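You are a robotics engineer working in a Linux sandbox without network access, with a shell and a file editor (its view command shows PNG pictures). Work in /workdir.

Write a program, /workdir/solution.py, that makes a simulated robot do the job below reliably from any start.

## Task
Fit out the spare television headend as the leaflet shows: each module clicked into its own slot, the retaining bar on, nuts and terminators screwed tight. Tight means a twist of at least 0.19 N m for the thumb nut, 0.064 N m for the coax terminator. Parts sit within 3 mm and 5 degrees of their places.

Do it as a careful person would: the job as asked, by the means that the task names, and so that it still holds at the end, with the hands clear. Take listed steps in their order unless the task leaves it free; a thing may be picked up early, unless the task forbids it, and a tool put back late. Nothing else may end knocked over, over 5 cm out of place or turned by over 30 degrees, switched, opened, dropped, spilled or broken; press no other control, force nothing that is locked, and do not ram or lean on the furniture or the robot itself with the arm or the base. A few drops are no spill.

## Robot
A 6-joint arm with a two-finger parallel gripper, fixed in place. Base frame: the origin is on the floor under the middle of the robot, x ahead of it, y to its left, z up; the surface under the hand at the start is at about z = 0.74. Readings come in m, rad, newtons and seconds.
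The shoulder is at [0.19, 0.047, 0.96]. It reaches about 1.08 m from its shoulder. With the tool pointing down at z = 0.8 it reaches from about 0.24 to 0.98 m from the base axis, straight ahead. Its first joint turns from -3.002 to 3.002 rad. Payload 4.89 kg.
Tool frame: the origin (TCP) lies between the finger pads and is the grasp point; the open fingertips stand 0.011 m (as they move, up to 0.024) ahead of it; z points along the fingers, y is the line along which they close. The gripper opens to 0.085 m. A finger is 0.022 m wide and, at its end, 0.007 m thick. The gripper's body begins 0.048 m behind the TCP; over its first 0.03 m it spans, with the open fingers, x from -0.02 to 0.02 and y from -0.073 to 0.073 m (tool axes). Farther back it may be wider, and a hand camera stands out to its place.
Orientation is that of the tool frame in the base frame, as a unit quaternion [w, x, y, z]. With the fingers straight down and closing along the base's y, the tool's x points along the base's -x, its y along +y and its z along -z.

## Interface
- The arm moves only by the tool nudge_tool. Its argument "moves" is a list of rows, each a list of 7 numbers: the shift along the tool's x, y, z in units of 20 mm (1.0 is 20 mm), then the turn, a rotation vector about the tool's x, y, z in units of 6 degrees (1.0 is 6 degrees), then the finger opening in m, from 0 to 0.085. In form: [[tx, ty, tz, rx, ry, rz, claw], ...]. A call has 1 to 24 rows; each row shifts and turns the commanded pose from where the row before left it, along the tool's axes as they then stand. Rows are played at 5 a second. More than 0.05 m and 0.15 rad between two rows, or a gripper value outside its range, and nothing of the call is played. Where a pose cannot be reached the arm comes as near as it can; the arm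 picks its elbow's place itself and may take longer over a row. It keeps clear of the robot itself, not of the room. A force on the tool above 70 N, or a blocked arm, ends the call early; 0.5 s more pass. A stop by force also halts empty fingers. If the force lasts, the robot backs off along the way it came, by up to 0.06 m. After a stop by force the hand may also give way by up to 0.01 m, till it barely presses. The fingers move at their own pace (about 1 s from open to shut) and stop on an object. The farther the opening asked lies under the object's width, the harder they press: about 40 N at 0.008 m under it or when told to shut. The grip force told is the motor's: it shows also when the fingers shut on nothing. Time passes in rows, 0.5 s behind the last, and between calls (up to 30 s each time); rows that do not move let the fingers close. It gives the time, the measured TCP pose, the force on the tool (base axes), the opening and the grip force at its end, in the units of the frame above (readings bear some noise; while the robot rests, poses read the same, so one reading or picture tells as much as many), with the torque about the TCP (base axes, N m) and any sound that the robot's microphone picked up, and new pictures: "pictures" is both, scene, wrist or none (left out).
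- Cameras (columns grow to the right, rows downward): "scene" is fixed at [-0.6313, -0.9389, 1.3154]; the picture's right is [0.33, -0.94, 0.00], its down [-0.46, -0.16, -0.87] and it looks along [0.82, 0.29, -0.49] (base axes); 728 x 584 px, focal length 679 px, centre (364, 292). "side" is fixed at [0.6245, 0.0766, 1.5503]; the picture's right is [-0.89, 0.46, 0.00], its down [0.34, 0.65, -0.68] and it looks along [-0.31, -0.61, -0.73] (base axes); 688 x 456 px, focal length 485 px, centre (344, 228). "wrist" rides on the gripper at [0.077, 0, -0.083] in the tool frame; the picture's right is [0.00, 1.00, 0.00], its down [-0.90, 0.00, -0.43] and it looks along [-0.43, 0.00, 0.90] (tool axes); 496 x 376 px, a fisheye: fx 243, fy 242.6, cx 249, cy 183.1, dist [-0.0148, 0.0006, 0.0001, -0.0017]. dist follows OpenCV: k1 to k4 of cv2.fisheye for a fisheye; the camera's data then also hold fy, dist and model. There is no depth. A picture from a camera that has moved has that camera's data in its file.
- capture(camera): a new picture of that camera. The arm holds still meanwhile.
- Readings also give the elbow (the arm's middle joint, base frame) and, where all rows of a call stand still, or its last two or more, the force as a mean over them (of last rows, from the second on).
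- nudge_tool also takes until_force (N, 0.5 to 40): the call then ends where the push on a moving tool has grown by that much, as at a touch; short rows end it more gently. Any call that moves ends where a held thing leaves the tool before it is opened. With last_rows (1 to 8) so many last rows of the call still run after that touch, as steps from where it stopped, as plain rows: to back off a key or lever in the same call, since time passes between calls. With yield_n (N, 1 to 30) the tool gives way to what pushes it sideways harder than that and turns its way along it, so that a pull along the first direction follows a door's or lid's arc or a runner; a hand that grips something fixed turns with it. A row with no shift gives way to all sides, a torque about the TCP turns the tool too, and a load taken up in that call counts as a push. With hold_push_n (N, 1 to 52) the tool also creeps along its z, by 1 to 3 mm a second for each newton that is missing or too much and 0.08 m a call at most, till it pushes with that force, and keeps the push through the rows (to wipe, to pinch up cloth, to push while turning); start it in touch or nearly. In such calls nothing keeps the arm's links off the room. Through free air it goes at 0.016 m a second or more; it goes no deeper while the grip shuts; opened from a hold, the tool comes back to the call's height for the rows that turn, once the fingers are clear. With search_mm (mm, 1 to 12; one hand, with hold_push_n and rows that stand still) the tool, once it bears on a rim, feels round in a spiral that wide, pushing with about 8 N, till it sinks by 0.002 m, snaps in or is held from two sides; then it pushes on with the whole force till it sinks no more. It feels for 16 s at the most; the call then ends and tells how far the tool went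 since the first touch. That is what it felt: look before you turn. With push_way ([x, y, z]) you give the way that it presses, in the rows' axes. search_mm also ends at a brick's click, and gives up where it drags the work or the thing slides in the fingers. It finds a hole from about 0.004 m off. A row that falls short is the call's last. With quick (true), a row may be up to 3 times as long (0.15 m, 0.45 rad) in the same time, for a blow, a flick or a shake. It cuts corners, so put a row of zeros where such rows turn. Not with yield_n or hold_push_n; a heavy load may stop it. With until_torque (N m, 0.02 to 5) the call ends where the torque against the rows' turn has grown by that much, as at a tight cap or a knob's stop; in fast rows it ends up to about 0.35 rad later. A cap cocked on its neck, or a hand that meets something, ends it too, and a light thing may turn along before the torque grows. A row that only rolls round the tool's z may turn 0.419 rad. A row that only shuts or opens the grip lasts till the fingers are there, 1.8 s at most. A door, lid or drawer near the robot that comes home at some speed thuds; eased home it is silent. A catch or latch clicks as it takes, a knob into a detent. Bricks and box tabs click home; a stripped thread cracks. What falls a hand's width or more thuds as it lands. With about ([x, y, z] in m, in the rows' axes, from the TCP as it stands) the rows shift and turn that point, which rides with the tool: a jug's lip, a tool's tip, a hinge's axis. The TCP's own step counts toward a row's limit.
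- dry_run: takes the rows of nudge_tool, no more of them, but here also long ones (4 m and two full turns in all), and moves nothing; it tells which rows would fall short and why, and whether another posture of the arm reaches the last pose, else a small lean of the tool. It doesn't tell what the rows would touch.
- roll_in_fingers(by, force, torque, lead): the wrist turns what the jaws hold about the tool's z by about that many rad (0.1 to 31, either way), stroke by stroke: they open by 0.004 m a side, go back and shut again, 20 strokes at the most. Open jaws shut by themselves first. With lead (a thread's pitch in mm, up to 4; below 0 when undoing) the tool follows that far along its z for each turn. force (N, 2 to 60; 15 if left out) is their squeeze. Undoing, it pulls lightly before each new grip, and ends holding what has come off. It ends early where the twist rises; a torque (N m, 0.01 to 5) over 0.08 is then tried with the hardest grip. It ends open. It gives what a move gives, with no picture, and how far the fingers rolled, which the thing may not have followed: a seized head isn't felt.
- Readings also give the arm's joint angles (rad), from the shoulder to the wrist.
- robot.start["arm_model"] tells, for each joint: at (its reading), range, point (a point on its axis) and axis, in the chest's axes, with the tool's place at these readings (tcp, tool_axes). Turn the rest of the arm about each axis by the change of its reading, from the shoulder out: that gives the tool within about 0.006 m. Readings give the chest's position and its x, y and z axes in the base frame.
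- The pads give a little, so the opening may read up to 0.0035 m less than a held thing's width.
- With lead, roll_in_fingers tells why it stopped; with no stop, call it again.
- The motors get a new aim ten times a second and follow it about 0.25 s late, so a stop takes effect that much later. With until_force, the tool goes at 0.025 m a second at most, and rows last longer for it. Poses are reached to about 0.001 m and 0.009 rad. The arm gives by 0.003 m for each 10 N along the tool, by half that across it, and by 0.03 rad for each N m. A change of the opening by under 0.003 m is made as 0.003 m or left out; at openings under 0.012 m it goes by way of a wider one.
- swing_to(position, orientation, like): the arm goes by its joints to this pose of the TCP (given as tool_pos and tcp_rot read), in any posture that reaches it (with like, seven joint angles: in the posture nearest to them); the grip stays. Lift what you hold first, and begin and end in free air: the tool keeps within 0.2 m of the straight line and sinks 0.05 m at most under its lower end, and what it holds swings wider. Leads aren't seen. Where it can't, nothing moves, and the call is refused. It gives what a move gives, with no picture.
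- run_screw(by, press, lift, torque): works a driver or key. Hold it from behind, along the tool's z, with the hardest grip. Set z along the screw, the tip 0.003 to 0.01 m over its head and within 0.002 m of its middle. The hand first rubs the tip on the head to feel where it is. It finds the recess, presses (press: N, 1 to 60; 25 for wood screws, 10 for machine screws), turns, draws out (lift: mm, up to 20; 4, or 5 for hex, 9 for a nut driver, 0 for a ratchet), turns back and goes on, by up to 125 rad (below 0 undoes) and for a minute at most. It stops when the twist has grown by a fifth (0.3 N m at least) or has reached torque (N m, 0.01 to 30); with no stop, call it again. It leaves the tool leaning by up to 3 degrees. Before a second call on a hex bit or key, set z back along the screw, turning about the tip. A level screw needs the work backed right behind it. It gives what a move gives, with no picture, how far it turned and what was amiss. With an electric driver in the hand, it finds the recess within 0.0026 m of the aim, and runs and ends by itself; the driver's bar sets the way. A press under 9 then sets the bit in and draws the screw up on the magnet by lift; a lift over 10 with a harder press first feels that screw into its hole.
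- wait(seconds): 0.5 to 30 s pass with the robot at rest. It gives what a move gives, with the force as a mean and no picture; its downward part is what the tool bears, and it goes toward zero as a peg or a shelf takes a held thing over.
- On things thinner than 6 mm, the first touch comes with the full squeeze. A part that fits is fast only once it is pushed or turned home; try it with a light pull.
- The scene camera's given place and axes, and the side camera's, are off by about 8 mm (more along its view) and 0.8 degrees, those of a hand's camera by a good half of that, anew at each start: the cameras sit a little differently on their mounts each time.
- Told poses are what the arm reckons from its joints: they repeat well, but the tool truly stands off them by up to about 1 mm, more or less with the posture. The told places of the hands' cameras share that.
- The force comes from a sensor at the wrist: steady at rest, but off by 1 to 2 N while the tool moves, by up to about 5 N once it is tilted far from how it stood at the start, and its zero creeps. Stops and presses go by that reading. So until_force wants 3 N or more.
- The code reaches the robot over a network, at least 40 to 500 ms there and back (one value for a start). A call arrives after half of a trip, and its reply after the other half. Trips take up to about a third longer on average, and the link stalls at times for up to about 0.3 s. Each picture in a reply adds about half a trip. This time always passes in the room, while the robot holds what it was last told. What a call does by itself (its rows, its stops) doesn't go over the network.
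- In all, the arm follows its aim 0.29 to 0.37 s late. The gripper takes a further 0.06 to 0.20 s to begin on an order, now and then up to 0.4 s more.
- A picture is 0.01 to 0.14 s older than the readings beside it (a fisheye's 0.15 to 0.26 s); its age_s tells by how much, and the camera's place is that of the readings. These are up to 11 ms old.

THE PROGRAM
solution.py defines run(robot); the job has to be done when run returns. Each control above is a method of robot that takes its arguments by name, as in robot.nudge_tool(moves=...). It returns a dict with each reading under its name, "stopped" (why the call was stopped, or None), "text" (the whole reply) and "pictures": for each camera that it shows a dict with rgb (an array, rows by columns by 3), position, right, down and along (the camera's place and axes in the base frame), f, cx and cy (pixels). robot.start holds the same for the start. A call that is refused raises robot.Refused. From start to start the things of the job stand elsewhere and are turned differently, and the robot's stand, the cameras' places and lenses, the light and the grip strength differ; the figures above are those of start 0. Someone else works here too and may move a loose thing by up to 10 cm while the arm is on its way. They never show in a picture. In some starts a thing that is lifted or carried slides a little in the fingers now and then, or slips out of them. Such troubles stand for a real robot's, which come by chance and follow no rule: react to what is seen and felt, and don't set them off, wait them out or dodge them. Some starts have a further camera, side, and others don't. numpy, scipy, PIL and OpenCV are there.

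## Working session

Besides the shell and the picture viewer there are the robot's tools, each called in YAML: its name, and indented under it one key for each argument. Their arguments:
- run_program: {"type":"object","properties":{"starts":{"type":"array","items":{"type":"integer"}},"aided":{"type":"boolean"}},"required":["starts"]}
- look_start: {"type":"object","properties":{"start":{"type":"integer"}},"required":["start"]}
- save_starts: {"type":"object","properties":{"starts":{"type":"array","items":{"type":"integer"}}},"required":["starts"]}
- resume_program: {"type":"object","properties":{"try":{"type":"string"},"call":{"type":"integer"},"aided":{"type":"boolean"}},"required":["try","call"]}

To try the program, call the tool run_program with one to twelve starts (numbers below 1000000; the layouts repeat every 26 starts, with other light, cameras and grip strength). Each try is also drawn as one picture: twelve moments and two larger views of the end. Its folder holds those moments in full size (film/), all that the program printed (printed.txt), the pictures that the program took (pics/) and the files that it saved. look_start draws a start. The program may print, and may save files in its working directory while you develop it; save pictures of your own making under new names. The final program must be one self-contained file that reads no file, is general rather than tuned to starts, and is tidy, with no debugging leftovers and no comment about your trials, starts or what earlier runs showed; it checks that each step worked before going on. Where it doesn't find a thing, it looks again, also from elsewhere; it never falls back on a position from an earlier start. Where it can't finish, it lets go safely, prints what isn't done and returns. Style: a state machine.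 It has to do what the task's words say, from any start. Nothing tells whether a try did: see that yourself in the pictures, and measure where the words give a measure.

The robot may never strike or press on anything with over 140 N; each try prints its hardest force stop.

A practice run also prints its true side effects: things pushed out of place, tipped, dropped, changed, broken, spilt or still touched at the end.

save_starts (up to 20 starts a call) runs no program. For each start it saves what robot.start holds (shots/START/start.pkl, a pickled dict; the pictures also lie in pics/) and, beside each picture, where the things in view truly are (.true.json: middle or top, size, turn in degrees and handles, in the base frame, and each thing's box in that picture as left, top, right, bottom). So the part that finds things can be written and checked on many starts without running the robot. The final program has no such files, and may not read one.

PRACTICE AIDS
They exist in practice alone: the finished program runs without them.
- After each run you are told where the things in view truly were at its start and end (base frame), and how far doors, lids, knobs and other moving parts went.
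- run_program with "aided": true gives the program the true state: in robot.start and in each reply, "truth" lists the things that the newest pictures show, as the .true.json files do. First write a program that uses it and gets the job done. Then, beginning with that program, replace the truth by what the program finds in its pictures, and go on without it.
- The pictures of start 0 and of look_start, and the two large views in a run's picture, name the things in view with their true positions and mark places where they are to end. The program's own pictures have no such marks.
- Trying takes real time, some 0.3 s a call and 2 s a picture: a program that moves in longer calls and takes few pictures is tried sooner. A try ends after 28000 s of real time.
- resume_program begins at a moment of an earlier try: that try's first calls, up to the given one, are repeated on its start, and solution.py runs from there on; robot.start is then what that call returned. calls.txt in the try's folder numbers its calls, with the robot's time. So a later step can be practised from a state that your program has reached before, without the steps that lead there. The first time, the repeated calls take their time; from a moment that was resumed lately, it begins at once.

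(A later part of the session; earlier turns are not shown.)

```bash
cd /workdir; cat src/e_view.py src/f_look.py src/f1_edges.py src/f2_kinds.py
```

```text
from d_space import *  # BUILD-DROP


# --------------------------------------------------------------------------------------------
# Pictures of the wrist camera
# --------------------------------------------------------------------------------------------
def camera_pose(picture):
    return frame(picture["position"], picture["down"], picture["along"])


class Camera:
    """The wrist camera: where it is told to sit on the tool, and by how much it truly sits off that."""

    def __init__(self, picture, tool):
        self.told = inv(tool) @ camera_pose(picture)
        self.correction = np.eye(4)
        self.table_tone = None
        self.focal = np.float32([picture["f"], picture.get("fy", picture["f"])])
        self.centre = np.float32([picture["cx"], picture["cy"]])
        self.dist = [float(k) for k in picture["dist"]]
        self.size = np.array(picture["rgb"].shape[1::-1])
        self.field = 0.98 * self.size[0] / 2
        pixels = np.stack(np.meshgrid(*map(np.arange, self.size)), axis=-1).astype(float)
        flat = (pixels - self.centre) / self.focal
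        bent = np.maximum(np.linalg.norm(flat, axis=2), 1e-9)
        angles = np.linspace(0, 1.4, 200)
        angle = np.interp(bent, self.bend(angles), angles)
        self.rays = np.dstack([flat * (np.sin(angle) / bent)[..., None], np.cos(angle)])
        self.lit = np.linalg.norm(pixels - self.centre, axis=2) < self.field

    def bend(self, angle):
        (k1, k2, k3, k4), square = self.dist, angle * angle
        return angle * (1 + square * (k1 + square * (k2 + square * (k3 + square * k4))))

    def project(self, points):
        off = np.sqrt(points[..., 0] ** 2 + points[..., 1] ** 2 + 1e-18)
        bent = self.bend(np.minimum(np.arctan2(off, points[..., 2]), 1.4))
        return points[..., :2] * (bent / off)[..., None] * self.focal + self.centre

    @property
    def mount(self):
        return self.told @ self.correction

    def past_fingers(self, opening_mm, mount):
        """1 for the pixels that show the room, 0 for the fingers and the lens's rim."""
        fingers = self.cover(Hand.in_mm(opening_mm).shape, inv(np.reshape(mount, (4, 4))))
        return (self.lit & (cv2.dilate(fingers, np.ones((5, 5), np.uint8)) == 0)).astype(np.float32)

    def balance(self, views):
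        """Takes the commonest colour in the views for the table's, against which all others are judged."""
        tones = np.vstack([view.tones[(view.open > 0) & (self.rays @ view.pose[2, :3] < -0.6)][::7] for view in views])
        counts, a, b = np.histogram2d(tones[:, 1], tones[:, 2], 120, [(-0.45, 0.45)] * 2)
        i, j = np.unravel_index(cv2.GaussianBlur(counts, (0, 0), 1).argmax(), counts.shape)
        self.table_tone = np.median(tones[np.hypot(tones[:, 1] - a[i:i + 2].mean(), tones[:, 2] - b[j:j + 2].mean()) < 0.025], axis=0)

    def cover(self, shape, T):
        """The pixels that a shape covers, given its pose in the camera's frame."""
        mask = np.zeros(self.size[::-1], np.uint8)
        for patch in shape.patches:
            points = apply(T, patch)
            if points[:, 2].max() > 0:
                hull = cv2.convexHull(np.round(self.project(points) * 8).astype(np.int32))
                cv2.fillConvexPoly(mask, hull, 1, shift=3)
        return mask


NEUTRAL = (0.055, 0.047)  # the chroma of grey, less the table's
HUES = dict(  # hue and its tolerance in degrees, and the saturation from which it counts
    red=(-3, 12, 0.35), orange=(-38, 12, 0.42), wood=(-58, 11, 0.17), brass=(-77, 9, 0.22), yellow=(-78, 12, 0.52),
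    green=(-138, 18, 0.25), teal=(180, 14, 0.25), blue=(130, 20, 0.25), purple=(52, 22, 0.22))


class View:
    def __init__(self, camera, picture, tool, opening):
        self.camera, self.tool, self.opening = camera, tool, opening
        self.told = camera_pose(picture)
        self.picture, self.colours = picture["rgb"], {}

    @property
    def rgb(self):
        return self.picture.astype(np.float32)

    @property
    def open(self):
        return self.camera.past_fingers(round(self.opening / MM), tuple(np.round(self.camera.mount, 3).ravel()))

    @property
    def pose(self):
        return self.told @ self.camera.correction

    @property
    def eye(self):
        return self.pose[:3, 3]

    @property
    def tones(self):
        """Brightness and two chromas, as logarithms."""
        return cv2.transform(np.log(self.rgb + 6), np.array([[1 / 3, 1 / 3, 1 / 3], [1, -1, 0], [0, -1, 1]]))

    def shows(self, colour):
        """How well each pixel fits a colour, from 0 to 1."""
        if colour not in self.colours:
            self.colours[colour] = (255 * self.judge(colour)).astype(np.uint8)
        return self.colours[colour] / np.float32(255)

    def judge(self, colour):
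        bright, a, b = cv2.split(cv2.GaussianBlur(self.tones, (0, 0), 0.6) - self.camera.table_tone)
        tinge = np.hypot(a, b)
        if np.mean(tinge < 0.02) > 0.05:
            bright -= np.median(bright[tinge < 0.02])
        a, b = a - NEUTRAL[0], b - NEUTRAL[1]
        saturation = np.hypot(a, b)
        if colour in HUES:
            hue, tolerance, least = HUES[colour]
            off = np.abs(wrap(np.arctan2(b, a) - hue * DEG)) / DEG
            return ramp(saturation, 0.75 * least, 1.25 * least) * ramp(off, 1.5 * tolerance, 0.75 * tolerance)
        grey = ramp(tinge - saturation, -0.02, 0.02)
        if colour == "table":
            return (1 - grey) * ramp(tinge, 0.08, 0.05) * ramp(bright, -0.9, -0.6) * ramp(bright, 0.25, 0.15)
        if colour == "light":
            return np.maximum(grey, ramp(bright, 0.15, 0.25)) * ramp(saturation, 0.16, 0.08) * ramp(bright, -0.7, -0.25)
        return np.maximum(grey, ramp(bright, -0.6, -0.9)) * ramp(saturation, 0.25, 0.12) * ramp(bright, -0.2, -0.45)

    def edge_distances(self):
        """For six slopes, one map under the other: how far each pixel is from an edge of that slope, in quarter pixels."""
        smooth = cv2.GaussianBlur(self.rgb, (0, 0), 0.8)
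        dx, dy = cv2.Sobel(smooth, -1, 1, 0), cv2.Sobel(smooth, -1, 0, 1)
        edges = cv2.Canny(np.int16(dx), np.int16(dy), 16, 36, L2gradient=True) > 0
        slope = np.arctan2(2 * np.sum(dx * dy, axis=2), np.sum(dx * dx - dy * dy, axis=2)) / 2 + np.pi / 2
        apart = [np.uint8(~edges | (np.abs(np.sin(slope - k * 30 * DEG)) > 0.42)) for k in range(6)]
        return np.uint8(np.minimum(255, 4 * np.vstack([cv2.distanceTransform(image, cv2.DIST_L2, 3) for image in apart])))

    def project(self, points):
        return self.camera.project(apply(inv(self.pose), points))

    def cover(self, shape, T):
        return self.camera.cover(shape, inv(self.pose) @ T)

    def sees(self, points):
        return sample(self.open, self.project(points)) > 0.99


def sample(image, pixels, smooth=cv2.INTER_LINEAR):
    """The image's values at any array of pixels; zero outside."""
    count = pixels.size // 2
    grid = np.zeros((count // 256 + 1, 256, 2), np.float32)
    grid.reshape(-1, 2)[:count] = pixels.reshape(-1, 2)
    values = cv2.remap(image, grid, None, smooth).reshape(-1, *image.shape[2:])
    return values[:count].reshape(pixels.shape[:-1] + image.shape[2:])
from e_view import *  # BUILD-DROP


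def viewpoints(camera, target, distance, wish, roll=None):
    """Tool poses from which the camera looks at the target, those nearest the wished direction first."""
    directions = [-UP, unit(wish)] + [np.array([np.sin(t) * np.cos(a), np.sin(t) * np.sin(a), -np.cos(t)])
                                      for t in np.radians([14, 28, 42, 56]) for a in np.arange(12) * 30 * DEG]
    for direction in sorted(directions, key=lambda d: -d @ unit(wish)):
        turns = np.arange(12) * 30 * DEG if roll is None else roll + np.radians([0, 20, -20])
        for turn in turns:
            down = np.array([np.cos(turn), np.sin(turn), 0])
            T = frame(target - distance * direction, down, direction) @ inv(camera.mount)
            if T[2, 2] < -0.45:
                yield np.arccos(min(1, direction @ unit(wish))), T
from e_view import *  # BUILD-DROP


# --------------------------------------------------------------------------------------------
# Fine poses, from a shape's edges
# --------------------------------------------------------------------------------------------
def sight(eye, points, placed, grow):
    """The share of the way from the eye to each point that is free of the placed shapes."""
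    share = np.ones(len(points))
    rays = unit(points - eye)
    for shape, T in placed:
        back = inv(T)
        for prism in shape.prisms:
            offset = apply(T, prism.middle[:3, 3]) - eye
            along = np.maximum(rays @ offset, 0)
            near = offset @ offset - along ** 2 < (np.linalg.norm(prism.half) + grow) ** 2
            if near.any():
                share[near] = np.minimum(share[near], prism.entry(apply(back, eye), apply(back, points[near]), grow))
    return share


def outline_in(view, shape, T, others):
    """The shape's edge points that the view shows: in its own frame, as pixels, and with their normals."""
    eye = apply(inv(T), view.eye)
    pixel = np.linalg.norm(eye - shape.centre) / view.camera.focal[0]
    points, along, _, _ = shape.edge_points(eye, *shape.outline(eye, 3 * pixel))
    world = apply(T, points)
    pixels = view.project(world)
    tangent = view.project(apply(T, points + along * pixel)) - pixels
    keep = view.sees(world) & (np.linalg.norm(tangent, axis=1) > 0.2)
    keep &= np.all((pixels > 4) & (pixels < view.camera.size - 5), axis=1)
    keep[keep] = sight(view.eye, world[keep] + 2 * MM * unit(view.eye - world[keep]), others, 0.5 * MM) == 1
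    return points[keep], pixels[keep], unit(tangent[keep]) @ [[0, 1], [-1, 0]]


def nearest_edges(view, pixels, normals, reach):
    """How far along each normal the picture has an edge, and how clear that edge is, from 0 to 1."""
    if len(pixels) == 0:
        return np.zeros(0), np.zeros(0)
    steps = np.arange(-reach - 1, reach + 1.01, 0.25)
    lines = pixels[:, None] + steps[:, None] * normals[:, None]
    beside = (normals @ [[0, 1], [-1, 0]])[:, None]
    profile = sample(view.rgb, np.array([lines - beside, lines, lines + beside]), cv2.INTER_CUBIC).mean(axis=0)
    slope = cv2.GaussianBlur(np.linalg.norm(profile[:, 4:] - profile[:, :-4], axis=2), (7, 1), 1.5)
    before, at, after, steps = slope[:, :-2], slope[:, 1:-1], slope[:, 2:], steps[3:-3]
    merit = np.where((at >= before) & (at > after), at * np.exp(-0.85 * (steps / reach) ** 2), 0)
    best = np.arange(len(pixels)), merit.argmax(axis=1)
    a, b, c = before[best], at[best], after[best]
    offset = steps[best[1]] + 0.125 * (a - c) / np.minimum(a - 2 * b + c, -1e-6)
    return np.clip(offset, -reach, reach), np.where(merit[best] > 0, np.clip((b - 5) / 15, 0, 1), 0)


def fit_edges(shape, T, views, others, spread, axes=None, reaches=(3, 2, 1.5, 1.2), mount_spread=None):
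    """Moves a pose until the shape's edges lie on those of the pictures.

    `spread` is how far the pose may plausibly shift (mm) and turn (degrees) along the frame `axes`.
    With `mount_spread` the camera's seat on the tool is corrected too.
    Returns the pose and the share of the edges that were found in place.
    """
    camera = views[0].camera
    axes = shift(*apply(T, shape.centre)) if axes is None else axes
    local, seat = inv(axes) @ T, camera.correction
    scale = np.array(list(spread) + list(mount_spread or [])) * np.resize([MM] * 3 + [DEG] * 3, 12 if mount_spread else 6)

    def poses(x):
        d = x * scale
        return axes @ pose(d[:3], d[3:6]) @ local, seat @ pose(d[6:9], d[9:]) if mount_spread else seat

    x, support = np.zeros(len(scale)), 0.0
    for reach in reaches:
        T, camera.correction = poses(x)
        seen = [(view, *outline_in(view, shape, T, others)) for view in views]
        offset, clear = map(np.concatenate, zip(*[nearest_edges(view, pixels, normals, reach) for view, _, pixels, normals in seen]))
        if len(offset) < 8:
            return T, 0.0

        def moved(x):
            T, correction = poses(x)
            return np.concatenate([np.sum((camera.project(apply(inv(view.told @ correction) @ T, points)) - pixels) * normals, axis=1)
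                                   for view, points, pixels, normals in seen])

        J = np.column_stack([moved(x + 1e-3 * e) / 1e-3 for e in np.eye(len(x))])
        step = np.zeros(len(x))
        for _ in range(8):
            weight = clear / (1 + ((J @ step - offset) / (0.3 * reach)) ** 2) / reach
            step = np.linalg.solve(J.T @ (J * weight[:, None]) + np.eye(len(x)), J.T @ (weight * offset) - x)
        x = x + step
        support = np.mean(np.minimum(1, 3 * clear) * (np.abs(J @ step - offset) < 0.8))
    T, camera.correction = poses(x)
    return T, support
from f1_edges import *  # BUILD-DROP


# --------------------------------------------------------------------------------------------
# Kinds of things: how they look, how they rest and how the hand may hold them
# --------------------------------------------------------------------------------------------
class Grasp:
    """A hold on a part: where the fingertips close (mm), along which line, and which way they point."""

    def __init__(self, tip, closing, pointing, width, gape, cost, final):
        self.width, self.gape, self.cost, self.final = width * MM, gape * MM, cost, final
        self.tool = frame(np.array(tip) * MM, closing, pointing) @ shift(z=-finger_reach(self.width))


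class Kind:
    """`ups` are the ways that point up when it rests; `turns` leave it as it was, `twins` only nearly so."""

    def __init__(self, shape, colour, ups=(UP,), turns=(), twins=(), grasps=(), height=0.0):
        self.shape, self.colour, self.grasps, self.twins = shape, colour, grasps, twins
        self.turns, self.round = np.array([np.eye(4), *turns]), turns is SPINS
        self.rests = [self.resting(up) for up in ups]
        self.found_as = [shift(z=height) @ self.resting(UP)] * bool(height) + self.rests
        self.girth = np.median(shape.high - shape.low)
        self.facets, self.creases = shape.facets(140), shape.creases(110)
        margin = max(min(0.4 * self.girth, 0.01), 0.12 * self.girth)
        self.halo = Shape(*[box(*(2 * (prism.half + margin) / MM), at=prism.middle) for prism in shape.prisms]).facets(140)

    def resting(self, up):
        axis = np.cross(up, UP)
        T = pose(rotvec=unit(axis if axis.any() else (1, 0, 0)) * np.arccos(unit(up)[2])) @ shift(*-self.shape.centre)
        return shift(z=-apply(T, self.shape.corners)[:, 2].min()) @ T

    def differ(self, poses, T):
        """How far the corners move from each pose to another, turns that change nothing aside."""
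        marks = np.column_stack([self.shape.bounds * (UP if self.round else 1), np.ones(8)]).T
        turned = T @ self.turns[:1 if self.round else None] @ marks
        return np.linalg.norm(np.asarray(poses)[..., None, :, :] @ marks - turned, axis=-2).max(axis=-1).min(axis=-1)

    def unlike(self, poses, scores, count, apart):
        """The numbers of the best poses that lie well apart."""
        left, best = np.argsort(-scores), []
        while len(left) and len(best) < count:
            best.append(left[0])
            left = left[self.differ(poses[left], poses[left[0]]) > apart]
        return best

    def flipped(self, T, turn):
        return T @ shift(*self.shape.centre) @ turn @ shift(*-self.shape.centre)


def slant(axis, degrees):
    """The way of fingers that point down the part's z, their hand leaning toward an axis."""
    return -np.cos(degrees * DEG) * UP - np.sin(degrees * DEG) * np.array(axis, float)


X, Y = np.eye(3)[:2]
SPINS = [rot_z(k * 30 * DEG) for k in range(1, 12)]


def module_kind(thick, colour, height=0.0, plug=True):
    grasps = []
    for way in (-1, 1):
        grasps.append(Grasp((0, HANDLE_Y, 7), way * Y, -UP, 36, 54, 0, True))
        for side in (-1, 1):
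            for lean in (20, 35, 45, 55, 70, 90):
                tip = (-side * min(3, thick / 2 - 9.5), HANDLE_Y, 13.5 if lean < 80 else 17.5)
                grasps.append(Grasp(tip, way * Y, slant(side * X, lean), 36, 54, abs(lean - 45) / 60 + 0.2, lean < 60))
            for lean in (50, 70, 90, 110, 130):
                tip = (side * max(thick / 2 - 20, 5 + 11 * abs(np.cos(lean * DEG)) - thick / 2), 0, -34)
                grasps.append(Grasp(tip, way * Y, slant(side * X, lean), BODY, 85, abs(lean - 90) / 60 + 0.3, False))
        for lean in (0, -20, 20, -40, 40, -60, 60):
            grasps.append(Grasp((0, HANDLE_Y, 11), way * X, slant(Y, lean), 12, 28, abs(lean) / 60 + 0.6, abs(lean) < 50))
    return Kind(module_shape(thick, plug), colour, [(1, 0, 0.012), (-1, 0, 0.012)], twins=[rot_z(np.pi)], grasps=grasps, height=height)


def bar_kind():
    grasps = [Grasp((x, 0, -3.5 + 11 * np.sin(abs(lean) * DEG)), Y, slant(X, lean), 15, 34, abs(lean) / 40 + abs(x + 55) / 100, abs(x) < 60)
              for x in (-135, -95, -55, 0, 55, 95, 135) for lean in (0, -15, 15, -30, 30)]
    return Kind(Shape(box(319, 15, BAR_HEIGHT)), "light", turns=[rot_z(np.pi), rot_x(np.pi), rot_y(np.pi)], grasps=grasps)


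def cap_kind(shape, colour, ups):
    """A nut or a terminator: its thread opens at the origin, toward -z."""
    width, height = round(2 * shape.high[0] / MM), shape.high[2] / MM
    grasps = [Grasp((0, 0, 4.5), Y, -UP, width, width + 18, 0, True)]
    for way in (-1, 1):
        for lean in (15, 30, 45, 60, 75, 90, 105, 120, 135, 150, 165, 180):
            low = 11 * np.sin(lean * DEG) + 2.5
            tip = (max(-4, 11 * abs(np.cos(lean * DEG)) + 2.5 - width / 2), 0, np.interp(lean, (89, 91), (low, height - low)))
            grasps.append(Grasp(tip, way * Y, slant(X, lean), width, width + 18, 0.2 + abs(lean % 90 - 45) / 200, False))
        for depth in (-3, 0, 3):
            grasps.append(Grasp((depth, 0, height / 2), way * UP, -X, height, height + 18, 0.6 + depth / 20, False))
    return Kind(shape, colour, ups, SPINS, [rot_x(np.pi)], grasps)
```

```bash
cd /workdir; cat src/f3_search.py src/f4_scene.py
```

```text
from f2_kinds import *  # BUILD-DROP
from tracing import *  # BUILD-DROP


# --------------------------------------------------------------------------------------------
# Rough poses, from a kind's colour and silhouette
# --------------------------------------------------------------------------------------------
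CELL = 0.005


def grid(T, half_x, half_y):
    """Points of the plane z = 0 of a frame, a cell apart."""
    x, y = np.meshgrid(np.arange(-half_x, half_x, CELL), np.arange(-half_y, half_y, CELL))
    return apply(T, np.dstack([x, y, 0 * x]))


class Sighting:
    """Where one view shows a colour, and how far it sees before known things, or `alike` coloured ones, bar the way."""

    def __init__(self, view, colour, others=(), alike=()):
        rays = view.camera.rays[1::3, 1::3]
        ends = apply(view.pose, 3 * rays.reshape(-1, 3))
        depth = 3 * sight(view.eye, ends, others, MM) * (sight(view.eye, ends, alike, 2.5 * MM) == 1)
        depth = cv2.resize(np.float32(depth).reshape(rays.shape[:2]), view.camera.size, interpolation=cv2.INTER_NEAREST)
        self.view, self.back = view, inv(view.pose)
        self.layers = np.dstack([view.shows(colour), view.open, depth])

    def at(self, points):
        """For points in the camera's frame: whether the view sees them, and whether it sees the colour there."""
        colour, free, depth = np.moveaxis(sample(self.layers, self.view.camera.project(points)), -1, 0)
        seen = free * (np.einsum("...i,...i", points, points) < (depth + 4 * MM) ** 2)
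        return seen, seen * colour

    def areas(self, poses, facets):
        """For each pose of a surface: the area of its silhouette, of what is in sight, and of the colour in that."""
        points, normals = (np.float32(part) for part in facets)
        poses = np.float32(self.back @ poses)
        turn, origin = poses[:, :3, :3], poses[:, None, :3, 3]
        placed = points @ turn.transpose(0, 2, 1) + origin
        facing = -(np.sum(points * normals, axis=1) + (origin @ turn)[:, 0] @ normals.T)
        area = np.maximum(facing, 0) / np.sqrt(np.einsum("...i,...i", placed, placed))
        return [np.sum(area * part, axis=1) for part in (1, *self.at(placed))]

    def edges(self, poses, creases):
        """For each pose of a shape: the length of its edges in sight, and of those that lie near the picture's."""
        points, steps, faces = (np.float32(part) for part in creases[:3])
        poses = np.float32(self.back @ poses)
        turn, origin = poses[:, :3, :3], poses[:, None, :3, 3]
        placed = points @ turn.transpose(0, 2, 1) + origin
        front = sum(np.sum(points * normals, axis=1) + (origin @ turn)[:, 0] @ normals.T < 0 for normals in faces.transpose(1, 0, 2))
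        camera = self.view.camera
        pixels = camera.project(placed)
        du, dv = np.moveaxis(camera.project(placed + steps @ turn.transpose(0, 2, 1)) - pixels, -1, 0)
        length = np.sqrt(du * du + dv * dv) * ((front == 1) | ((front == 2) & ~creases[3])) * self.at(placed)[0]
        pixels[..., 1] += np.round(np.arctan2(dv, du) / (30 * DEG)) % 6 * camera.size[1]
        near = 1 / (1 + sample(self.view.edge_distances, pixels) / np.float32(8))
        return length.sum(axis=1), np.sum(length * near, axis=1)


def glow(sightings, points):
    """The share of the views that see the colour at each point."""
    seen, coloured = np.sum([s.at(apply(s.back, points).astype(np.float32)) for s in sightings], axis=0)
    return coloured / (seen + 0.3)


def likeness(kind, sightings, poses):
    """For each pose: the overlap of the silhouette and the colour near it, as a share of their union."""
    poses = np.asarray(poses)
    whole, seen, inside = np.sum([s.areas(poses, kind.facets) for s in sightings], axis=0)
    around = np.sum([s.areas(poses, kind.halo)[2] for s in sightings], axis=0)
    return inside / (seen + np.maximum(around - inside, 0) + 0.15 * (whole - seen) + 1e-12)


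def rating(kind, sightings, poses):
    seen, near = np.sum([s.edges(poses, kind.creases) for s in sightings], axis=0)
    return np.sqrt(likeness(kind, sightings, poses) + 0.05) * near / (seen + 10)


def nudged(poses, centre, shifts, turns):
    """The poses, each shifted and turned about its centre."""
    out = poses.copy()
    out[:, :3, :3] = Rotation.from_rotvec(turns).as_matrix() @ poses[:, :3, :3]
    out[:, :3, 3] += (poses - out)[:, :3, :3] @ centre + shifts
    return out


SLIDING, TUMBLING, PINCHED = (1, 1, 0, 0, 0, 1), (1, 1, 1, 1, 1, 1), (1, 0, 1, 0, 1, 0)


def climb(kind, sightings, seeds, freedom, rng, axes=np.eye(3)):
    """Improves the likeliest seeds of each attitude by trial, with the given shifts and turns along the axes."""
    scores = np.concatenate([rating(kind, sightings, part) for part in np.array_split(seeds, len(seeds) // 200 + 1)])
    step = np.repeat([0.2 * kind.girth, 0.25 * kind.girth / kind.shape.radius], 3) * freedom
    rounds = 3 * sum(freedom) + 1
    for scale, count in zip(np.geomspace(1, 0.08, rounds), np.linspace(20, 6, rounds).astype(int)):
        best = kind.unlike(seeds, scores, count, 0.4 * kind.girth)
        seeds, scores = seeds[best], scores[best]
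        moves = rng.normal(size=(12 * len(best), 6)) * step * scale * (rng.random((12 * len(best), 6)) < 0.7)
        trials = nudged(np.repeat(seeds, 12, axis=0), kind.shape.centre, moves[:, :3] @ axes.T, moves[:, 3:] @ axes.T)
        rated = rating(kind, sightings, trials).reshape(-1, 12)
        better = rated.max(axis=1) > scores
        seeds[better] = trials[12 * np.arange(len(best)) + rated.argmax(axis=1)][better]
        scores[better] = rated.max(axis=1)[better]
    return seeds


def patches_of_colour(kind, sightings, floor, heights):
    """Yields the clouds of points over the floor grid that may hold a thing's centre, the likeliest first."""
    points = floor + np.reshape(heights, (-1, 1, 1, 1)) * UP
    layers = glow(sightings, points)
    size = kind.girth / CELL
    peaks = np.array([cv2.GaussianBlur(layer, (0, 0), 0.25 * size) - cv2.GaussianBlur(layer, (0, 0), 0.8 * size) for layer in layers])
    while peaks.max() > 0.06:
        peak = np.unravel_index(peaks.argmax(), peaks.shape)
        distance = np.linalg.norm(points[..., :2] - points[peak][:2], axis=-1)
        near = (distance < kind.shape.radius + CELL) & (layers > 0.5 * layers[distance < 0.5 * kind.girth].max())
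        yield points[near], layers[near] ** 3 / np.sum(layers[near] ** 3)
        peaks[distance < kind.girth + CELL] = 0
from f3_search import *  # BUILD-DROP


# --------------------------------------------------------------------------------------------
# What is known of the table and the things on it
# --------------------------------------------------------------------------------------------
class Thing:
    """A part has a `seat` in the chassis's frame. The `pose` is None while its place is unknown."""

    def __init__(self, name, kind, seat=None, thread=None):
        self.name, self.kind, self.shape, self.seat, self.thread = name, kind, kind.shape, seat, thread
        self.pose = None
        self.done = False
        self.setbacks = 0

    @property
    def centre(self):
        return apply(self.pose, self.shape.centre)

    @property
    def is_module(self):
        return bool(self.kind.twins) and not self.kind.round


Thread = collections.namedtuple("Thread", "pitch torque top")  # mm, N m, and the height of the stud or port in mm


def parts_list():
    """The parts in the leaflet's order."""
    def at(x, y=0, z=PLATE):
        return shift(x * MM, y * MM, z * MM)

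    def card(colour, x):
        return Thing(f"{colour} card", module_kind(22, "light" if colour == "white" else colour, (IN_POCKET - BODY - 8) * MM), at(x))

    nut = cap_kind(Shape(cylinder(25, (5, 17), bevel=0.7), cylinder(14, (0, 5.5))), "dark", [UP, -UP, X])
    terminator = cap_kind(Shape(cylinder(15, (0, 20), bevel=0.7)), "brass", [UP, -UP, X])
    return [Thing("power module", module_kind(44, "light"), at(-136)),
            card("orange", -99), card("blue", -73), card("white", -47), card("green", -21), card("purple", 5), card("yellow", 31),
            Thing("blank filler", module_kind(22, "dark", plug=False), at(57)),
            Thing("fan module", module_kind(34, "teal"), at(89)),
            Thing("retaining bar", bar_kind(), at(np.mean(STUDS), STUD_Y, WASHER_TOP + BAR_HEIGHT / 2)),
            *[Thing(f"{side} thumb nut", nut, at(x, STUD_Y, WASHER_TOP + BAR_HEIGHT), Thread(1.0, 0.25, STUD_TOP))
              for side, x in zip(("left", "right"), STUDS)],
            *[Thing(f"{side} terminator", terminator, at(PORT_X, y, 95), Thread(0.8, 0.09, PORT_TOP))
              for side, y in zip(("front", "rear"), PORTS)]]


Fit = collections.namedtuple("Fit", "merit pose")  # the merit runs from 0 to 1
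SURE, FAIR = 0.72, 0.55


def best_fit(*fits):
    return max(fits, key=lambda fit: fit.merit)


class Scene:
    def __init__(self):
        half_turn = [rot_z(np.pi)]
        self.table = 0.74
        self.chassis = Thing("chassis", Kind(chassis_shape(), "red"))
        self.easel = Thing("leaflet", Kind(easel_shape(), "light"))
        self.card_stand = Thing("card stand", Kind(Shape(box(180, 220, (0, 36))), "wood", turns=half_turn))
        self.module_stand = Thing("module stand", Kind(Shape(box(131, 110, (0, 36))), "wood", turns=half_turn))
        self.holders = [self.chassis, self.card_stand, self.module_stand]
        self.parts = parts_list()
        self.things = [*self.holders, self.easel, *self.parts]
        self.floor = self.bare = None  # a grid over the table, and the distance of each of its points from clutter or an edge
        self.limits = [(Shape(box(3000, 3000, (0, 275))), shift(z=self.table))]  # what the arm stays out of, besides the things
        self.clutter = []
        self.rng = np.random.default_rng(0)

    def placed(self, *without):
        return [(thing.shape, thing.pose) for thing in self.things if thing.pose is not None and thing not in without]

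    def space(self, kinematics, *without):
        clutter = [(shape, T) for shape, T in self.clutter
                   if all(part.pose is None or np.linalg.norm((part.centre - T[:3, 3])[:2]) > part.shape.radius + 0.03 for part in self.parts)]
        return Space(kinematics, self.table, self.placed(*without) + self.limits + clutter)

    def seat(self, part):
        return self.chassis.pose @ part.seat

    def put_chassis(self, T):
        self.chassis.pose = T
        for part in self.parts:
            if part.done:
                part.pose = self.seat(part)

    # ---- finding things ----

    def sighting(self, thing, view):
        others = [other for other in self.things if other is not thing and other.pose is not None]
        alike = [(other.shape, other.pose) for other in others if other.kind.colour == thing.kind.colour]
        return Sighting(view, thing.kind.colour, self.placed(thing), alike)

    def views_of(self, thing, point, views, count=5):
        """The views that show the surroundings of a point best."""
        points = point + 0.5 * (thing.shape.bounds - thing.shape.centre) * (1, 1, 0)
        shown = [np.mean(view.sees(points) & (sight(view.eye, points, self.placed(thing), 0) > 0.95)) for view in views]
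        worth = [share / (0.2 + np.linalg.norm(view.eye - point)) for share, view in zip(shown, views)]
        return [views[i] for i in np.argsort(worth)[::-1][:count] if shown[i] > 0.2]

    def sunk(self, thing, T, *without):
        """How deep a thing would reach into the table or into others."""
        points = apply(T, thing.kind.facets[0])
        room = Solids(self.placed(thing, *without) + [(PEDESTAL, np.eye(4))]).room(np.column_stack([points, 0 * points[:, 0]]))
        return -min(room, points[:, 2].min() - self.table)

    def refine(self, thing, poses, sightings, spread=(4, 4, 0.4, 0.3, 0.3, 4)):
        """Fits the edges, from the likeliest of the poses and of their twins."""
        kind, views = thing.kind, [s.view for s in sightings]
        poses = np.array([*poses, *[kind.flipped(T, turn) for T in poses for turn in kind.twins]])
        scores = rating(kind, sightings, poses)
        fits = []
        for i in kind.unlike(poses, scores, 3, 0.1 * kind.girth):
            if scores[i] >= 0.8 * scores.max():
                T, support = fit_edges(thing.shape, poses[i], views, self.placed(thing), spread, reaches=(5, 3, 2, 1.5, 1.2))
                if thing.seat is not None and self.sunk(thing, T, *self.holders * (T[2, 2] > 0.9)) > 4.5 * MM:
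                    support /= 2
                fits.append(Fit(np.sqrt(support * likeness(kind, sightings, [T])[0]), T))
        return best_fit(*fits)

    def find(self, thing, views, floor, tossed=False):
        """Seeks a thing over a floor grid; a `tossed` one also on top of other things."""
        kind, rng, centre = thing.kind, self.rng, thing.shape.centre
        sightings = {view: self.sighting(thing, view) for view in views}
        heights = np.arange(0.008, 0.18, 0.012) if tossed else np.unique([round(apply(T, centre)[2], 3) for T in kind.found_as])
        best = Fit(0.0, None)
        for cloud, odds in itertools.islice(patches_of_colour(kind, list(sightings.values()), floor, heights), 4):
            near = [sightings[view] for view in self.views_of(thing, odds @ cloud, views)]
            if len(near) < 2:
                continue
            count = 110 * int(kind.shape.radius / kind.girth + 3)
            centres = rng.choice(cloud, count, p=odds) + rng.normal(size=(count, 3)) * CELL / 2
            rests = np.array(kind.found_as)[rng.integers(len(kind.found_as), size=count)]
            seeds = nudged(rests, centre, centres * (1, 1, 0) + self.table * UP, rng.uniform(-np.pi, np.pi, (count, 1)) * UP)
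            poses = climb(kind, near, seeds, SLIDING, rng)
            best = best_fit(best, self.refine(thing, poses, near))
            if best.merit < SURE and thing.seat is not None:
                turns = rng.normal(size=(count, 3)) * rng.random((count, 1)) ** 2
                tumbled = nudged(seeds, centre, centres - seeds[:, :3] @ np.r_[centre, 1], turns)
                fit = self.refine(thing, climb(kind, near, np.vstack([poses, tumbled]), TUMBLING, rng), near, (4, 4, 4, 5, 5, 5))
                best = best_fit(best, Fit(fit.merit - 0.04, fit.pose))
            if best.merit > (FAIR if thing.seat is None else 0.65):
                break
        trace_fit("find", thing, best, views, self)  # BUILD-DROP
        return best

    def follow(self, thing, views):
        """Measures a thing where it was, or else seeks it near by. Tells whether it was found."""
        spread = (4, 4, 1.5, 2, 2, 4) if thing.seat is not None else (4, 4, 0.4, 0.3, 0.3, 4)
        fit = self.refine(thing, [thing.pose], [self.sighting(thing, view) for view in views], spread)
        trace_fit("follow", thing, fit, views, self)  # BUILD-DROP
        if fit.merit < SURE:
            reach = 0.12 + thing.shape.radius
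            other = self.find(thing, views, grid(shift(*thing.centre[:2], self.table), reach, reach), tossed=thing.setbacks > 0)
            fit = best_fit(fit, Fit(other.merit - 0.03, other.pose))
        if fit.merit > FAIR:
            thing.pose = fit.pose
        return fit.merit > FAIR

    def find_cards(self, views):
        """Tells the cards in the stand's pockets apart by the colour of their tops."""
        cards = [part for part in self.parts if part.name.endswith("card") and part.pose is None]
        pockets = [self.card_stand.pose @ shift(x * MM, y * MM, IN_POCKET * MM) for x, y in POCKETS]
        top = np.array([(0, y, FLANGE) for y in (-40, -30, -20, 37)] + [(0, y, HANDLE_TOP) for y in (-3, 0, 3)]) * MM
        for card in cards:
            shares = glow([Sighting(view, card.kind.colour) for view in views], np.array([apply(T, top) for T in pockets])).mean(axis=1)
            card.pose = pockets[shares.argmax()] if shares.max() > 0.3 else None
        for card in cards:
            if card.pose is not None:
                fit = self.refine(card, [card.pose], [self.sighting(card, view) for view in views])
                trace_fit("pocket", card, fit, views, self)  # BUILD-DROP
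                card.pose = fit.pose if fit.merit > 0.45 else None

    def turn_ports_right(self, views):
        """Tells the chassis's ends apart: the plate is closed at the end of the ports."""
        plate = np.array([(x, y, PLATE) for x in (125, 135, 145) for y in (-20, 0, 20)]) * MM
        sightings = [Sighting(view, "red") for view in views]
        ways = [self.chassis.pose, self.chassis.pose @ rot_z(np.pi)]
        self.put_chassis(max(ways, key=lambda T: glow(sightings, apply(T, plate)).mean()))

    def calibrate(self, views):
        """Fits the chassis, the table's height and the camera's seat on the hand together."""
        T, support = fit_edges(self.chassis.shape, self.chassis.pose, views, self.placed(self.chassis), (10, 10, 10, 0.01, 0.01, 3),
                               reaches=(8, 6, 5, 4, 3, 2, 1.5, 1.2), mount_spread=(4, 4, 4, 1, 1, 1))
        trace_fit("calibrate", self.chassis, Fit(support, T), views, self)  # BUILD-DROP
        self.put_chassis(T)
        self.table = T[2, 3]
        return support > 0.55

    def hole_contrast(self, cap, T, views):
        """How much darker than its rim the middle of the end at the origin of T looks; None if no view shows it."""
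        angles = np.arange(12) * 30 * DEG
        ring = np.column_stack([np.cos(angles), np.sin(angles), 0 * angles])
        hole, rim = apply(T, MM * ring), apply(T, ring * 5.8 * MM)
        contrasts = []
        for view in views:
            if -T[:3, 2] @ unit(view.eye - T[:3, 3]) > 0.45 and view.sees(rim).all() and sight(view.eye, hole, self.placed(cap), 0).min() > 0.98:
                bright = view.tones[..., 0]
                contrasts.append(np.median(sample(bright, view.project(rim))) - np.median(sample(bright, view.project(hole))))
        return np.mean(contrasts) if contrasts else None

    def orient(self, cap, views):
        """Tells the open end of a nut or terminator by its dark hole. Tells whether either end was seen."""
        flipped = cap.kind.flipped(cap.pose, cap.kind.twins[0])
        here, there = self.hole_contrast(cap, cap.pose, views), self.hole_contrast(cap, flipped, views)
        note(f"  hole {here} {there}")  # BUILD-DROP
        if (HOLE if here is None else here) < (HOLE if there is None else there):
            cap.pose = flipped
        return here is not None or there is not None

    def in_fingers(self, part, view, expected):
        """The pose of a held part in the tool's frame, measured in one view."""
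        kind, rng, tool = part.kind, self.rng, view.tool
        sightings = [Sighting(view, kind.colour)]
        moves = rng.normal(size=(200, 6)) * np.repeat([6 * MM, 8 * DEG], 3) * PINCHED * rng.random((200, 1))
        start = tool @ expected
        seeds = nudged(np.array([start] * 200), apply(inv(start), tool[:3, 3]), moves[:, :3] @ tool[:3, :3].T, moves[:, 3:] @ tool[:3, :3].T)
        poses = climb(kind, sightings, seeds, PINCHED, rng, tool[:3, :3])
        fits = []
        for T in (start, poses[rating(kind, sightings, poses).argmax()]):
            T, support = fit_edges(part.shape, T, [view], [], (2, 0.4, 2, 0.3, 2, 0.3), tool, reaches=(5, 3, 2, 1.5))
            fits.append(Fit(support, T))
            trace_fit("held", part, fits[-1], [view], self, expected=start)  # BUILD-DROP
        fit = best_fit(fits[0], Fit(fits[1].merit - 0.12, fits[1].pose))
        return inv(tool) @ fit.pose if fit.merit > 0.35 else expected

    # ---- the table top ----

    def map_table(self, views):
        """Finds the table's far edge and the leaflet, by where the table shows bare."""
        plane = self.chassis.pose
        self.floor = grid(plane, 0.85, 0.6)
        shown = [sample(view.shows("table") * view.open, view.project(self.floor)) for view in views]
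        bare = cv2.morphologyEx(np.uint8(np.max(shown, axis=0) > 0.6), cv2.MORPH_OPEN, np.ones((3, 3), np.uint8))
        _, labels, sizes, _ = cv2.connectedComponentsWithStats(bare)
        top = np.argwhere(labels == 1 + sizes[1:, cv2.CC_STAT_AREA].argmax())[:, ::-1].astype(np.int32)
        self.top = cv2.fillConvexPoly(np.zeros_like(bare), cv2.convexHull(top), 1) > 0
        far = apply(inv(plane), self.floor[self.top])[:, 1].max() / MM
        self.limits = [(Shape(box(4000, (far, far + 900), (0, 1500))), plane)]

        half = self.easel.shape.high[0]
        inner = [(x, y, 0) for x in np.linspace(-1, 1, 15) * (half - 0.008) for y in (0.008, 0.03, 0.08)]
        outer = [(x, y, 0) for x in np.linspace(-half, half, 15) for y in (-0.008, -0.03)]
        outer += [(side * (half + x), y, 0) for side in (-1, 1) for x in (0.008, 0.03) for y in (0.01, 0.04, 0.07)]
        blurred = cv2.GaussianBlur(np.float32(bare), (0, 0), 1)
        best = Fit(0.0, None)
        for turn in np.arange(-60, 61, 2) * DEG:
            kernel = np.zeros((121, 121), np.float32)
            for points, sign in ((inner, -1), (outer, 1)):
                x, y, _ = np.round(apply(rot_z(turn), points) / CELL).astype(int).T + 60
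                kernel[y, x] = sign / len(points)
            match = cv2.filter2D(blurred, -1, kernel, borderType=cv2.BORDER_CONSTANT) * self.top
            peak = np.unravel_index(match.argmax(), match.shape)
            best = best_fit(best, Fit(match[peak], shift(*self.floor[peak]) @ rot_z(yaw_of(plane) + turn)))
        trace_fit("footprint", self.easel, best, views, self)  # BUILD-DROP
        if best.merit > FAIR:
            self.easel.pose = fit_edges(self.easel.shape, best.pose, views, self.placed(self.easel), (4, 4, 0.4, 0.1, 0.1, 1))[0]

    def map_clutter(self, views):
        """Marks what stands on the table besides the known things."""
        sightings = [Sighting(view, "table", self.placed()) for view in views]
        seen, bare = np.sum([s.at(apply(s.back, self.floor + 2 * MM * UP)) for s in sightings], axis=0)
        clutter = cv2.morphologyEx(np.uint8((seen > 0.5) & (bare < 0.3) & self.top), cv2.MORPH_OPEN, np.ones((5, 5), np.uint8))
        self.bare = CELL * cv2.distanceTransform(np.uint8(self.top & (clutter == 0)), cv2.DIST_L2, 3)
        self.clutter = []
        for outline in cv2.findContours(clutter, cv2.RETR_EXTERNAL, cv2.CHAIN_APPROX_SIMPLE)[0]:
            middle, size, angle = cv2.minAreaRect(self.floor[outline[:, 0, 1], outline[:, 0, 0], :2].astype(np.float32))
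            if min(size) > 0.035:
                self.clutter.append((Shape(box(size[0] / MM + 10, size[1] / MM + 10, (0, 130))), shift(*middle, self.table) @ rot_z(angle * DEG)))


HOLE = 0.4
```

```bash
cd /workdir; cat src/g_arm.py src/tracing.py dev/survey.py dev/data.py dev/t_map.py; ls runs | tail -30
```

```text
from e_view import *  # BUILD-DROP


# --------------------------------------------------------------------------------------------
# The arm
# --------------------------------------------------------------------------------------------
class Setback(Exception):
    """A step did not work; the job looks again and goes on."""


class Dropped(Setback):
    """The held part has left the fingers."""


def tool_pose(reply):
    w, x, y, z = reply["tcp_rot"]
    return pose(reply["tool_pos"], Rotation.from_quat([x, y, z, w]).as_rotvec())


class Arm:
    def __init__(self, robot):
        self.robot = robot
        self.kin = Kinematics(robot.start)
        self.take(robot.start)
        self.aim = self.tool  # the commanded pose, from which the next row counts
        self.claw = min(self.opening, 0.085)
        self.held_width = None
        self.camera = Camera(robot.start["pictures"]["wrist"], self.tool)
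        self.view = View(self.camera, robot.start["pictures"]["wrist"], self.tool, self.opening)

    def take(self, reply):
        self.reply = reply
        self.tool = tool_pose(reply)
        self.q = np.delete(reply["joint angles"], 2)
        self.opening = reply["opening"]
        self.stopped = reply["stopped"] or ""
        self.heard = str(reply.get("heard", ""))
        self.force = np.array(reply.get("mean force", reply["contact_force"]))

    def play(self, poses, still=0, **options):
        """Runs the tool through the poses. Tells whether it got to the end."""
        poses = list(poses)
        poses += [poses[-1] if poses else self.aim] * still
        calls = -(-len(poses) // 24)
        for part in np.array_split(np.arange(len(poses)), calls):
            rows = []
            for i in part:
                step = inv(self.aim) @ poses[i]
                rows.append([*(step[:3, 3] / 0.02).tolist(), *(rotvec_of(step) / (6 * DEG)).tolist(), float(self.claw)])
                self.aim = poses[i]
            extra = {key: value for key, value in options.items() if key != "pictures" or part[-1] == len(poses) - 1}
            self.take(self.robot.nudge_tool(moves=rows, **extra))
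            trace_call(self, len(rows), extra)  # BUILD-DROP
            if self.stopped or "hold_push_n" in options:
                self.aim = self.tool
                break
        if self.held_width and self.opening < self.held_width - 5 * MM:
            self.held_width = None
            raise Dropped("it slipped out of the fingers")
        return not self.stopped

    def line(self, goal, step=0.02, **options):
        distance, angle = gap(self.aim, goal)
        count = int(max(distance / step, angle / 0.1)) + 1
        return self.play([blend(self.aim, goal, (i + 1) / count) for i in range(count)], **options)

    def follow(self, route, step, **options):
        """Runs along joint waypoints, easing in and out at each."""
        poses = []
        for a, b in zip(route, route[1:]):
            fine = [self.kin.forward(q) for q in np.linspace(a, b, 21)]
            length = np.cumsum([0] + [max(np.divide(gap(A, B), (step, 0.125))) for A, B in zip(fine, fine[1:])])
            if length[-1] > 0.01:
                speeds = np.minimum(1, 0.4 * np.arange(1, int(length[-1]) + 4))
                speeds = np.minimum(speeds, speeds[::-1])
                marks = np.interp(np.cumsum(speeds) / speeds.sum() * length[-1], length, np.linspace(0, 1, 21))
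                poses += [self.kin.forward(a + (b - a) * mark) for mark in marks]
        return self.play(poses or [self.aim], **options)

    def grip(self, opening, **options):
        self.claw = opening
        self.play([], still=1, **options)

    def look(self):
        """The picture that came with the last reply, or a new one."""
        picture = (self.reply.get("pictures") or {}).get("wrist") or self.robot.capture(camera="wrist")["pictures"]["wrist"]
        self.view = View(self.camera, picture, self.tool, self.opening)
        trace_view(self, picture)  # BUILD-DROP
        return self.view


from tracing import *  # BUILD-DROP
"""development only: logs calls, pictures and fits"""
import pickle, numpy as np, time, cv2
from a_geom import *
np.set_printoptions(suppress=True,linewidth=200,precision=4)
class LOG:
    f=None; p=None; views=0; calls=0; on=True; truth=None
def note(*a):
    if LOG.on=='print': print(*a); return
    if not LOG.on: return
    if LOG.f is None: LOG.f=open('notes.txt','w')
    print(*a,file=LOG.f,flush=True)
def dump(**k):
    if LOG.on is not True: return
    if LOG.p is None: LOG.p=open('log.pkl','wb')
    pickle.dump(k,LOG.p); LOG.p.flush()
KNOWN={'stopped','text','time','tool_pos','tcp_rot','contact_force','moment','opening','grip_force','joint angles','elbow','chest position','chest axes','pictures','truth','mean force','arm_model'}
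def trace_call(arm,n,opt):
    l=arm.reply; LOG.calls+=1
    d=(arm.tool[:3,3]-arm.aim[:3,3])*1e3; r=rotvec_of(arm.tool@inv(arm.aim))*1e3
    ex={k.replace('the tool went since the first touch','went'):v for k,v in l.items() if k not in KNOWN and not k.startswith(('joints allow','stopped in'))}
    o={k:v for k,v in opt.items() if k not in('pictures','push_way')}
    J=lambda a:str(a.tolist()).replace(' ','')
    note(f"   c{LOG.calls} t{l['time']} n{n} p{J((arm.tool[:3,3]*1e3).round(1))} d{J(d.round(1))} r{J(r.round(0).astype(int))} F{J(arm.force.round(1))} o{l['opening']}",o or '',(l['stopped'] or '')[:130],ex or '')
def trace_view(arm,pic):
    arm.view.id=LOG.views; LOG.views+=1; LOG.truth=arm.reply.get('truth')
    dump(kind='view',id=arm.view.id,pic={k:(cv2.imencode('.png',v)[1] if k=='rgb' else v) for k,v in pic.items()},tool=arm.tool,opening=arm.opening,call=LOG.calls,truth=LOG.truth,t=arm.reply['time'])
    note(f'   view {arm.view.id}')
TRUE={'card':'channel card','nut':'thumb nut','terminator':'coax terminator','chassis':'headend chassis'}
def trace_fit(how,thing,fit,views,scene,expected=None):
    msg=''
    if fit.pose is not None:
        c=apply(fit.pose,thing.shape.centre)
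        if scene.chassis.pose is not None: msg+=f' at{(apply(inv(scene.chassis.pose),c)*1e3).round().astype(int).tolist()} tilt{np.arccos(np.clip(fit.pose[2,2],-1,1))/DEG:.0f}'.replace(', ',',')
        if expected is not None:
            D=inv(views[0].tool)@fit.pose@inv(expected)@views[0].tool; msg+=f' slid{(D[:3,3]*1e3).round(1).tolist()}{(rotvec_of(D)/DEG).round(1).tolist()}'.replace(', ',',')
        elif thing.pose is not None: msg+=f' moved {thing.kind.differ(fit.pose,thing.pose)*1e3:.1f}'
        n=TRUE.get(thing.name.split()[-1],thing.name); ts=[np.array(t['centre'])-c for t in LOG.truth or [] if t['name']==n]
        if ts: msg+=f' TRUE{(min(ts,key=np.linalg.norm)*1e3).round(1).tolist()}'.replace(', ',',')
    note(f'  {how} {thing.name} {fit.merit:.2f}{msg} cpu{time.process_time():.0f}')
    dump(kind='fit',how=how,name=thing.name,merit=fit.merit,pose=fit.pose,expected=expected,views=[v.id for v in views],poses={t.name:t.pose for t in scene.things},table=scene.table,correction=views[0].camera.correction,tone=views[0].camera.table_tone,call=LOG.calls)
import sys; sys.path.insert(0,'/workdir/src'); sys.path.insert(0,'/workdir/dev')
from g_arm import *
from f_look import *
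def red(v):
    r,g,b=v.rgb.transpose(2,0,1)+8
    return ((r>1.7*g)&(r>1.6*b)&(g<1.35*b)&v.open)
def blob(views):
    xs=np.arange(-.3,1.15,.005); ys=np.arange(-1.15,1.15,.005); X,Y=np.meshgrid(xs,ys); P=np.dstack([X,Y,0*X+.82])
    v=views[-1]; m=(sample(red(v).astype(np.float32),v.project(P))>.5)&(np.hypot(X,Y)<1.05)
    m=cv2.morphologyEx(m.astype(np.uint8),cv2.MORPH_CLOSE,np.ones((3,3),np.uint8))
    n,lab,st,_=cv2.connectedComponentsWithStats(m)
    if n<2: return None
    k=1+st[1:,4].argmax(); pts=np.column_stack([X[lab==k],Y[lab==k]]).astype(np.float32)
    (cx,cy),(w,h),a=cv2.minAreaRect(pts); a=a*DEG+(np.pi/2 if h>w else 0)
    if -np.sin(a)*cx+np.cos(a)*cy<0: a+=np.pi
    note('blob',st[k,4],cx,cy,w,h,a/DEG)
    return shift(cx,cy,.74)@rot_z(a)
def run(robot):
    arm=Arm(robot); arm.look()
    def go(target,dist,wish,sp,roll=None):
        c=[]
        for off,T in viewpoints(arm.camera,np.array(target),dist,np.array(wish,float),roll):
            q=arm.kin.solve(T)
            if q is not None and q[2]>.4: c.append((off+.12*np.abs(q-arm.q).max()+.3*np.arccos(-T[2,2]),len(c),T))
        for _,_,T in sorted(c):
            if sp.room(T,arm.claw)<.02: continue
            r=sp.route(arm.q,T,arm.claw)
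            if r is None: continue
            arm.follow(r,.045,still=3,pictures='wrist'); return arm.look()
        note('no view',target)
    sp=Space(arm.kin,.74,[(Shape(cylinder(2400,(700,990))),np.eye(4))])
    CH=blob([arm.view])
    for i in range(2):
        go(CH[:3,3],.45,-UP,sp); N=blob([arm.view]); d=gap(N,CH)[0]; CH=N
        if d<.03: break
    event('chassis',T=CH)
    sp=Space(arm.kin,.74,[(Shape(box(1400,700,(0,130)),box((-300,400),(250,800),(0,290))),CH)])
    for x,y in [(-.42,-.18),(-.42,.12),(-.14,.15),(.14,.15),(.42,.12),(.42,-.18),(.14,-.2),(-.14,-.2)]:
        go(apply(CH,(x,y,0)),.40,-UP,sp)
    R=CH[:3,:3]; a=yaw_of(CH)
    for tgt,wish,roll in [((-.1,0,.09),(.5,0,-1),0),((0,0,.09),(0,.55,-1),np.pi/2),((.1,0,.09),(-.5,0,-1),np.pi),((0.1,0,.09),(0,-.1,-1),-np.pi/2),((-.08,0,.09),(0,0,-1),np.pi/2),((.12,0,.09),(0,.3,-1),np.pi/2)]:
        go(apply(CH,tgt),.22,R@wish,sp,a+roll)
    trace_save()
import sys,glob,pickle,json,time; sys.path.insert(0,'/workdir/src'); sys.path.insert(0,'/workdir/dev')
from f4_scene import *
from truth import truth
from tile import tile
np.set_printoptions(suppress=True,linewidth=200,precision=3)
SURV=[0,1,2,4,5,7,9,10,11,16,22,24]
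CHS={0:(.332,-.615,-135),1:(.368,-.58,-135),2:(.403,-.615,-135),4:(.474,-.615,-135),5:(.72,-.2,-90),7:(.509,-.509,-135),9:(.57,.25,-90),10:(.62,-.1,-90),11:(.686,.474,-45),16:(.368,-.58,-135),22:(.439,-.58,-135),24:(.509,-.58,-135)}
def load(run):
    L=pickle.load(open(glob.glob(f'/workdir/runs/{run}/log.pkl')[0],'rb'))
    cam=Camera(L['views'][0]['pic'],L['views'][0]['tool'])
    vs=[View(cam,v['pic'],v['tool'],v['opening']) for v in L['views']]
    for i,v in enumerate(vs): v.id=i
    return cam,vs,L
def draw(v,items,scale=2,margin=25,crop=True,others=()):
    pts=[outline_in(v,S,T,others)[1] for S,T in items]; uv=np.vstack(pts)
    lo,hi=(np.maximum(uv.min(0).astype(int)-margin,0),uv.max(0).astype(int)+margin) if crop and len(uv) else (np.zeros(2,int),v.camera.size)
    im=cv2.resize(v.rgb[lo[1]:hi[1],lo[0]:hi[0],::-1].astype(np.uint8),None,fx=scale,fy=scale,interpolation=cv2.INTER_CUBIC)
    for k,p in enumerate(pts):
        for q in (p-lo+.5)*scale-.5: cv2.circle(im,tuple(np.round(q*16).astype(int)),10,[(0,255,0),(255,0,255),(0,0,255),(255,255,0)][k%4],-1,cv2.LINE_AA,4)
    return im
from gt import *
LOG.on='print'
ims=[]
for s in map(int,sys.argv[1:]):
    cam,vs,L=load(f'011_start{s}'); cam.balance(vs[:1]); sc=Scene(); t=time.time()
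    f=sc.find(sc.chassis,vs[:3]+vs[9:10],grid(shift(z=.74),1.1,1.1)); sc.chassis.pose=f.pose; sc.turn_ports_right(vs[:3]); print(s,np.array(gap(sc.chassis.pose,cal[s][0])),time.time()-t)
    vs=[vs[0]]+vs[3:]; cam.balance(vs[:9]); sc.calibrate(vs[:9]); sc.map_table(vs[:9]); print(np.array(gap(sc.chassis.pose,cal[s][0])),time.time()-t)
    ims.append(draw(vs[4],sc.placed(),1,crop=False))
tile(ims,4,.75)
002_start1
004_start0
005_start3
005_start4
005_start5
005_start6
006_start3
007_start3
008_start3
009_start3
010_start3
011_start0
011_start1
011_start10
011_start11
011_start16
011_start2
011_start22
011_start24
011_start4
011_start5
011_start7
011_start9
```

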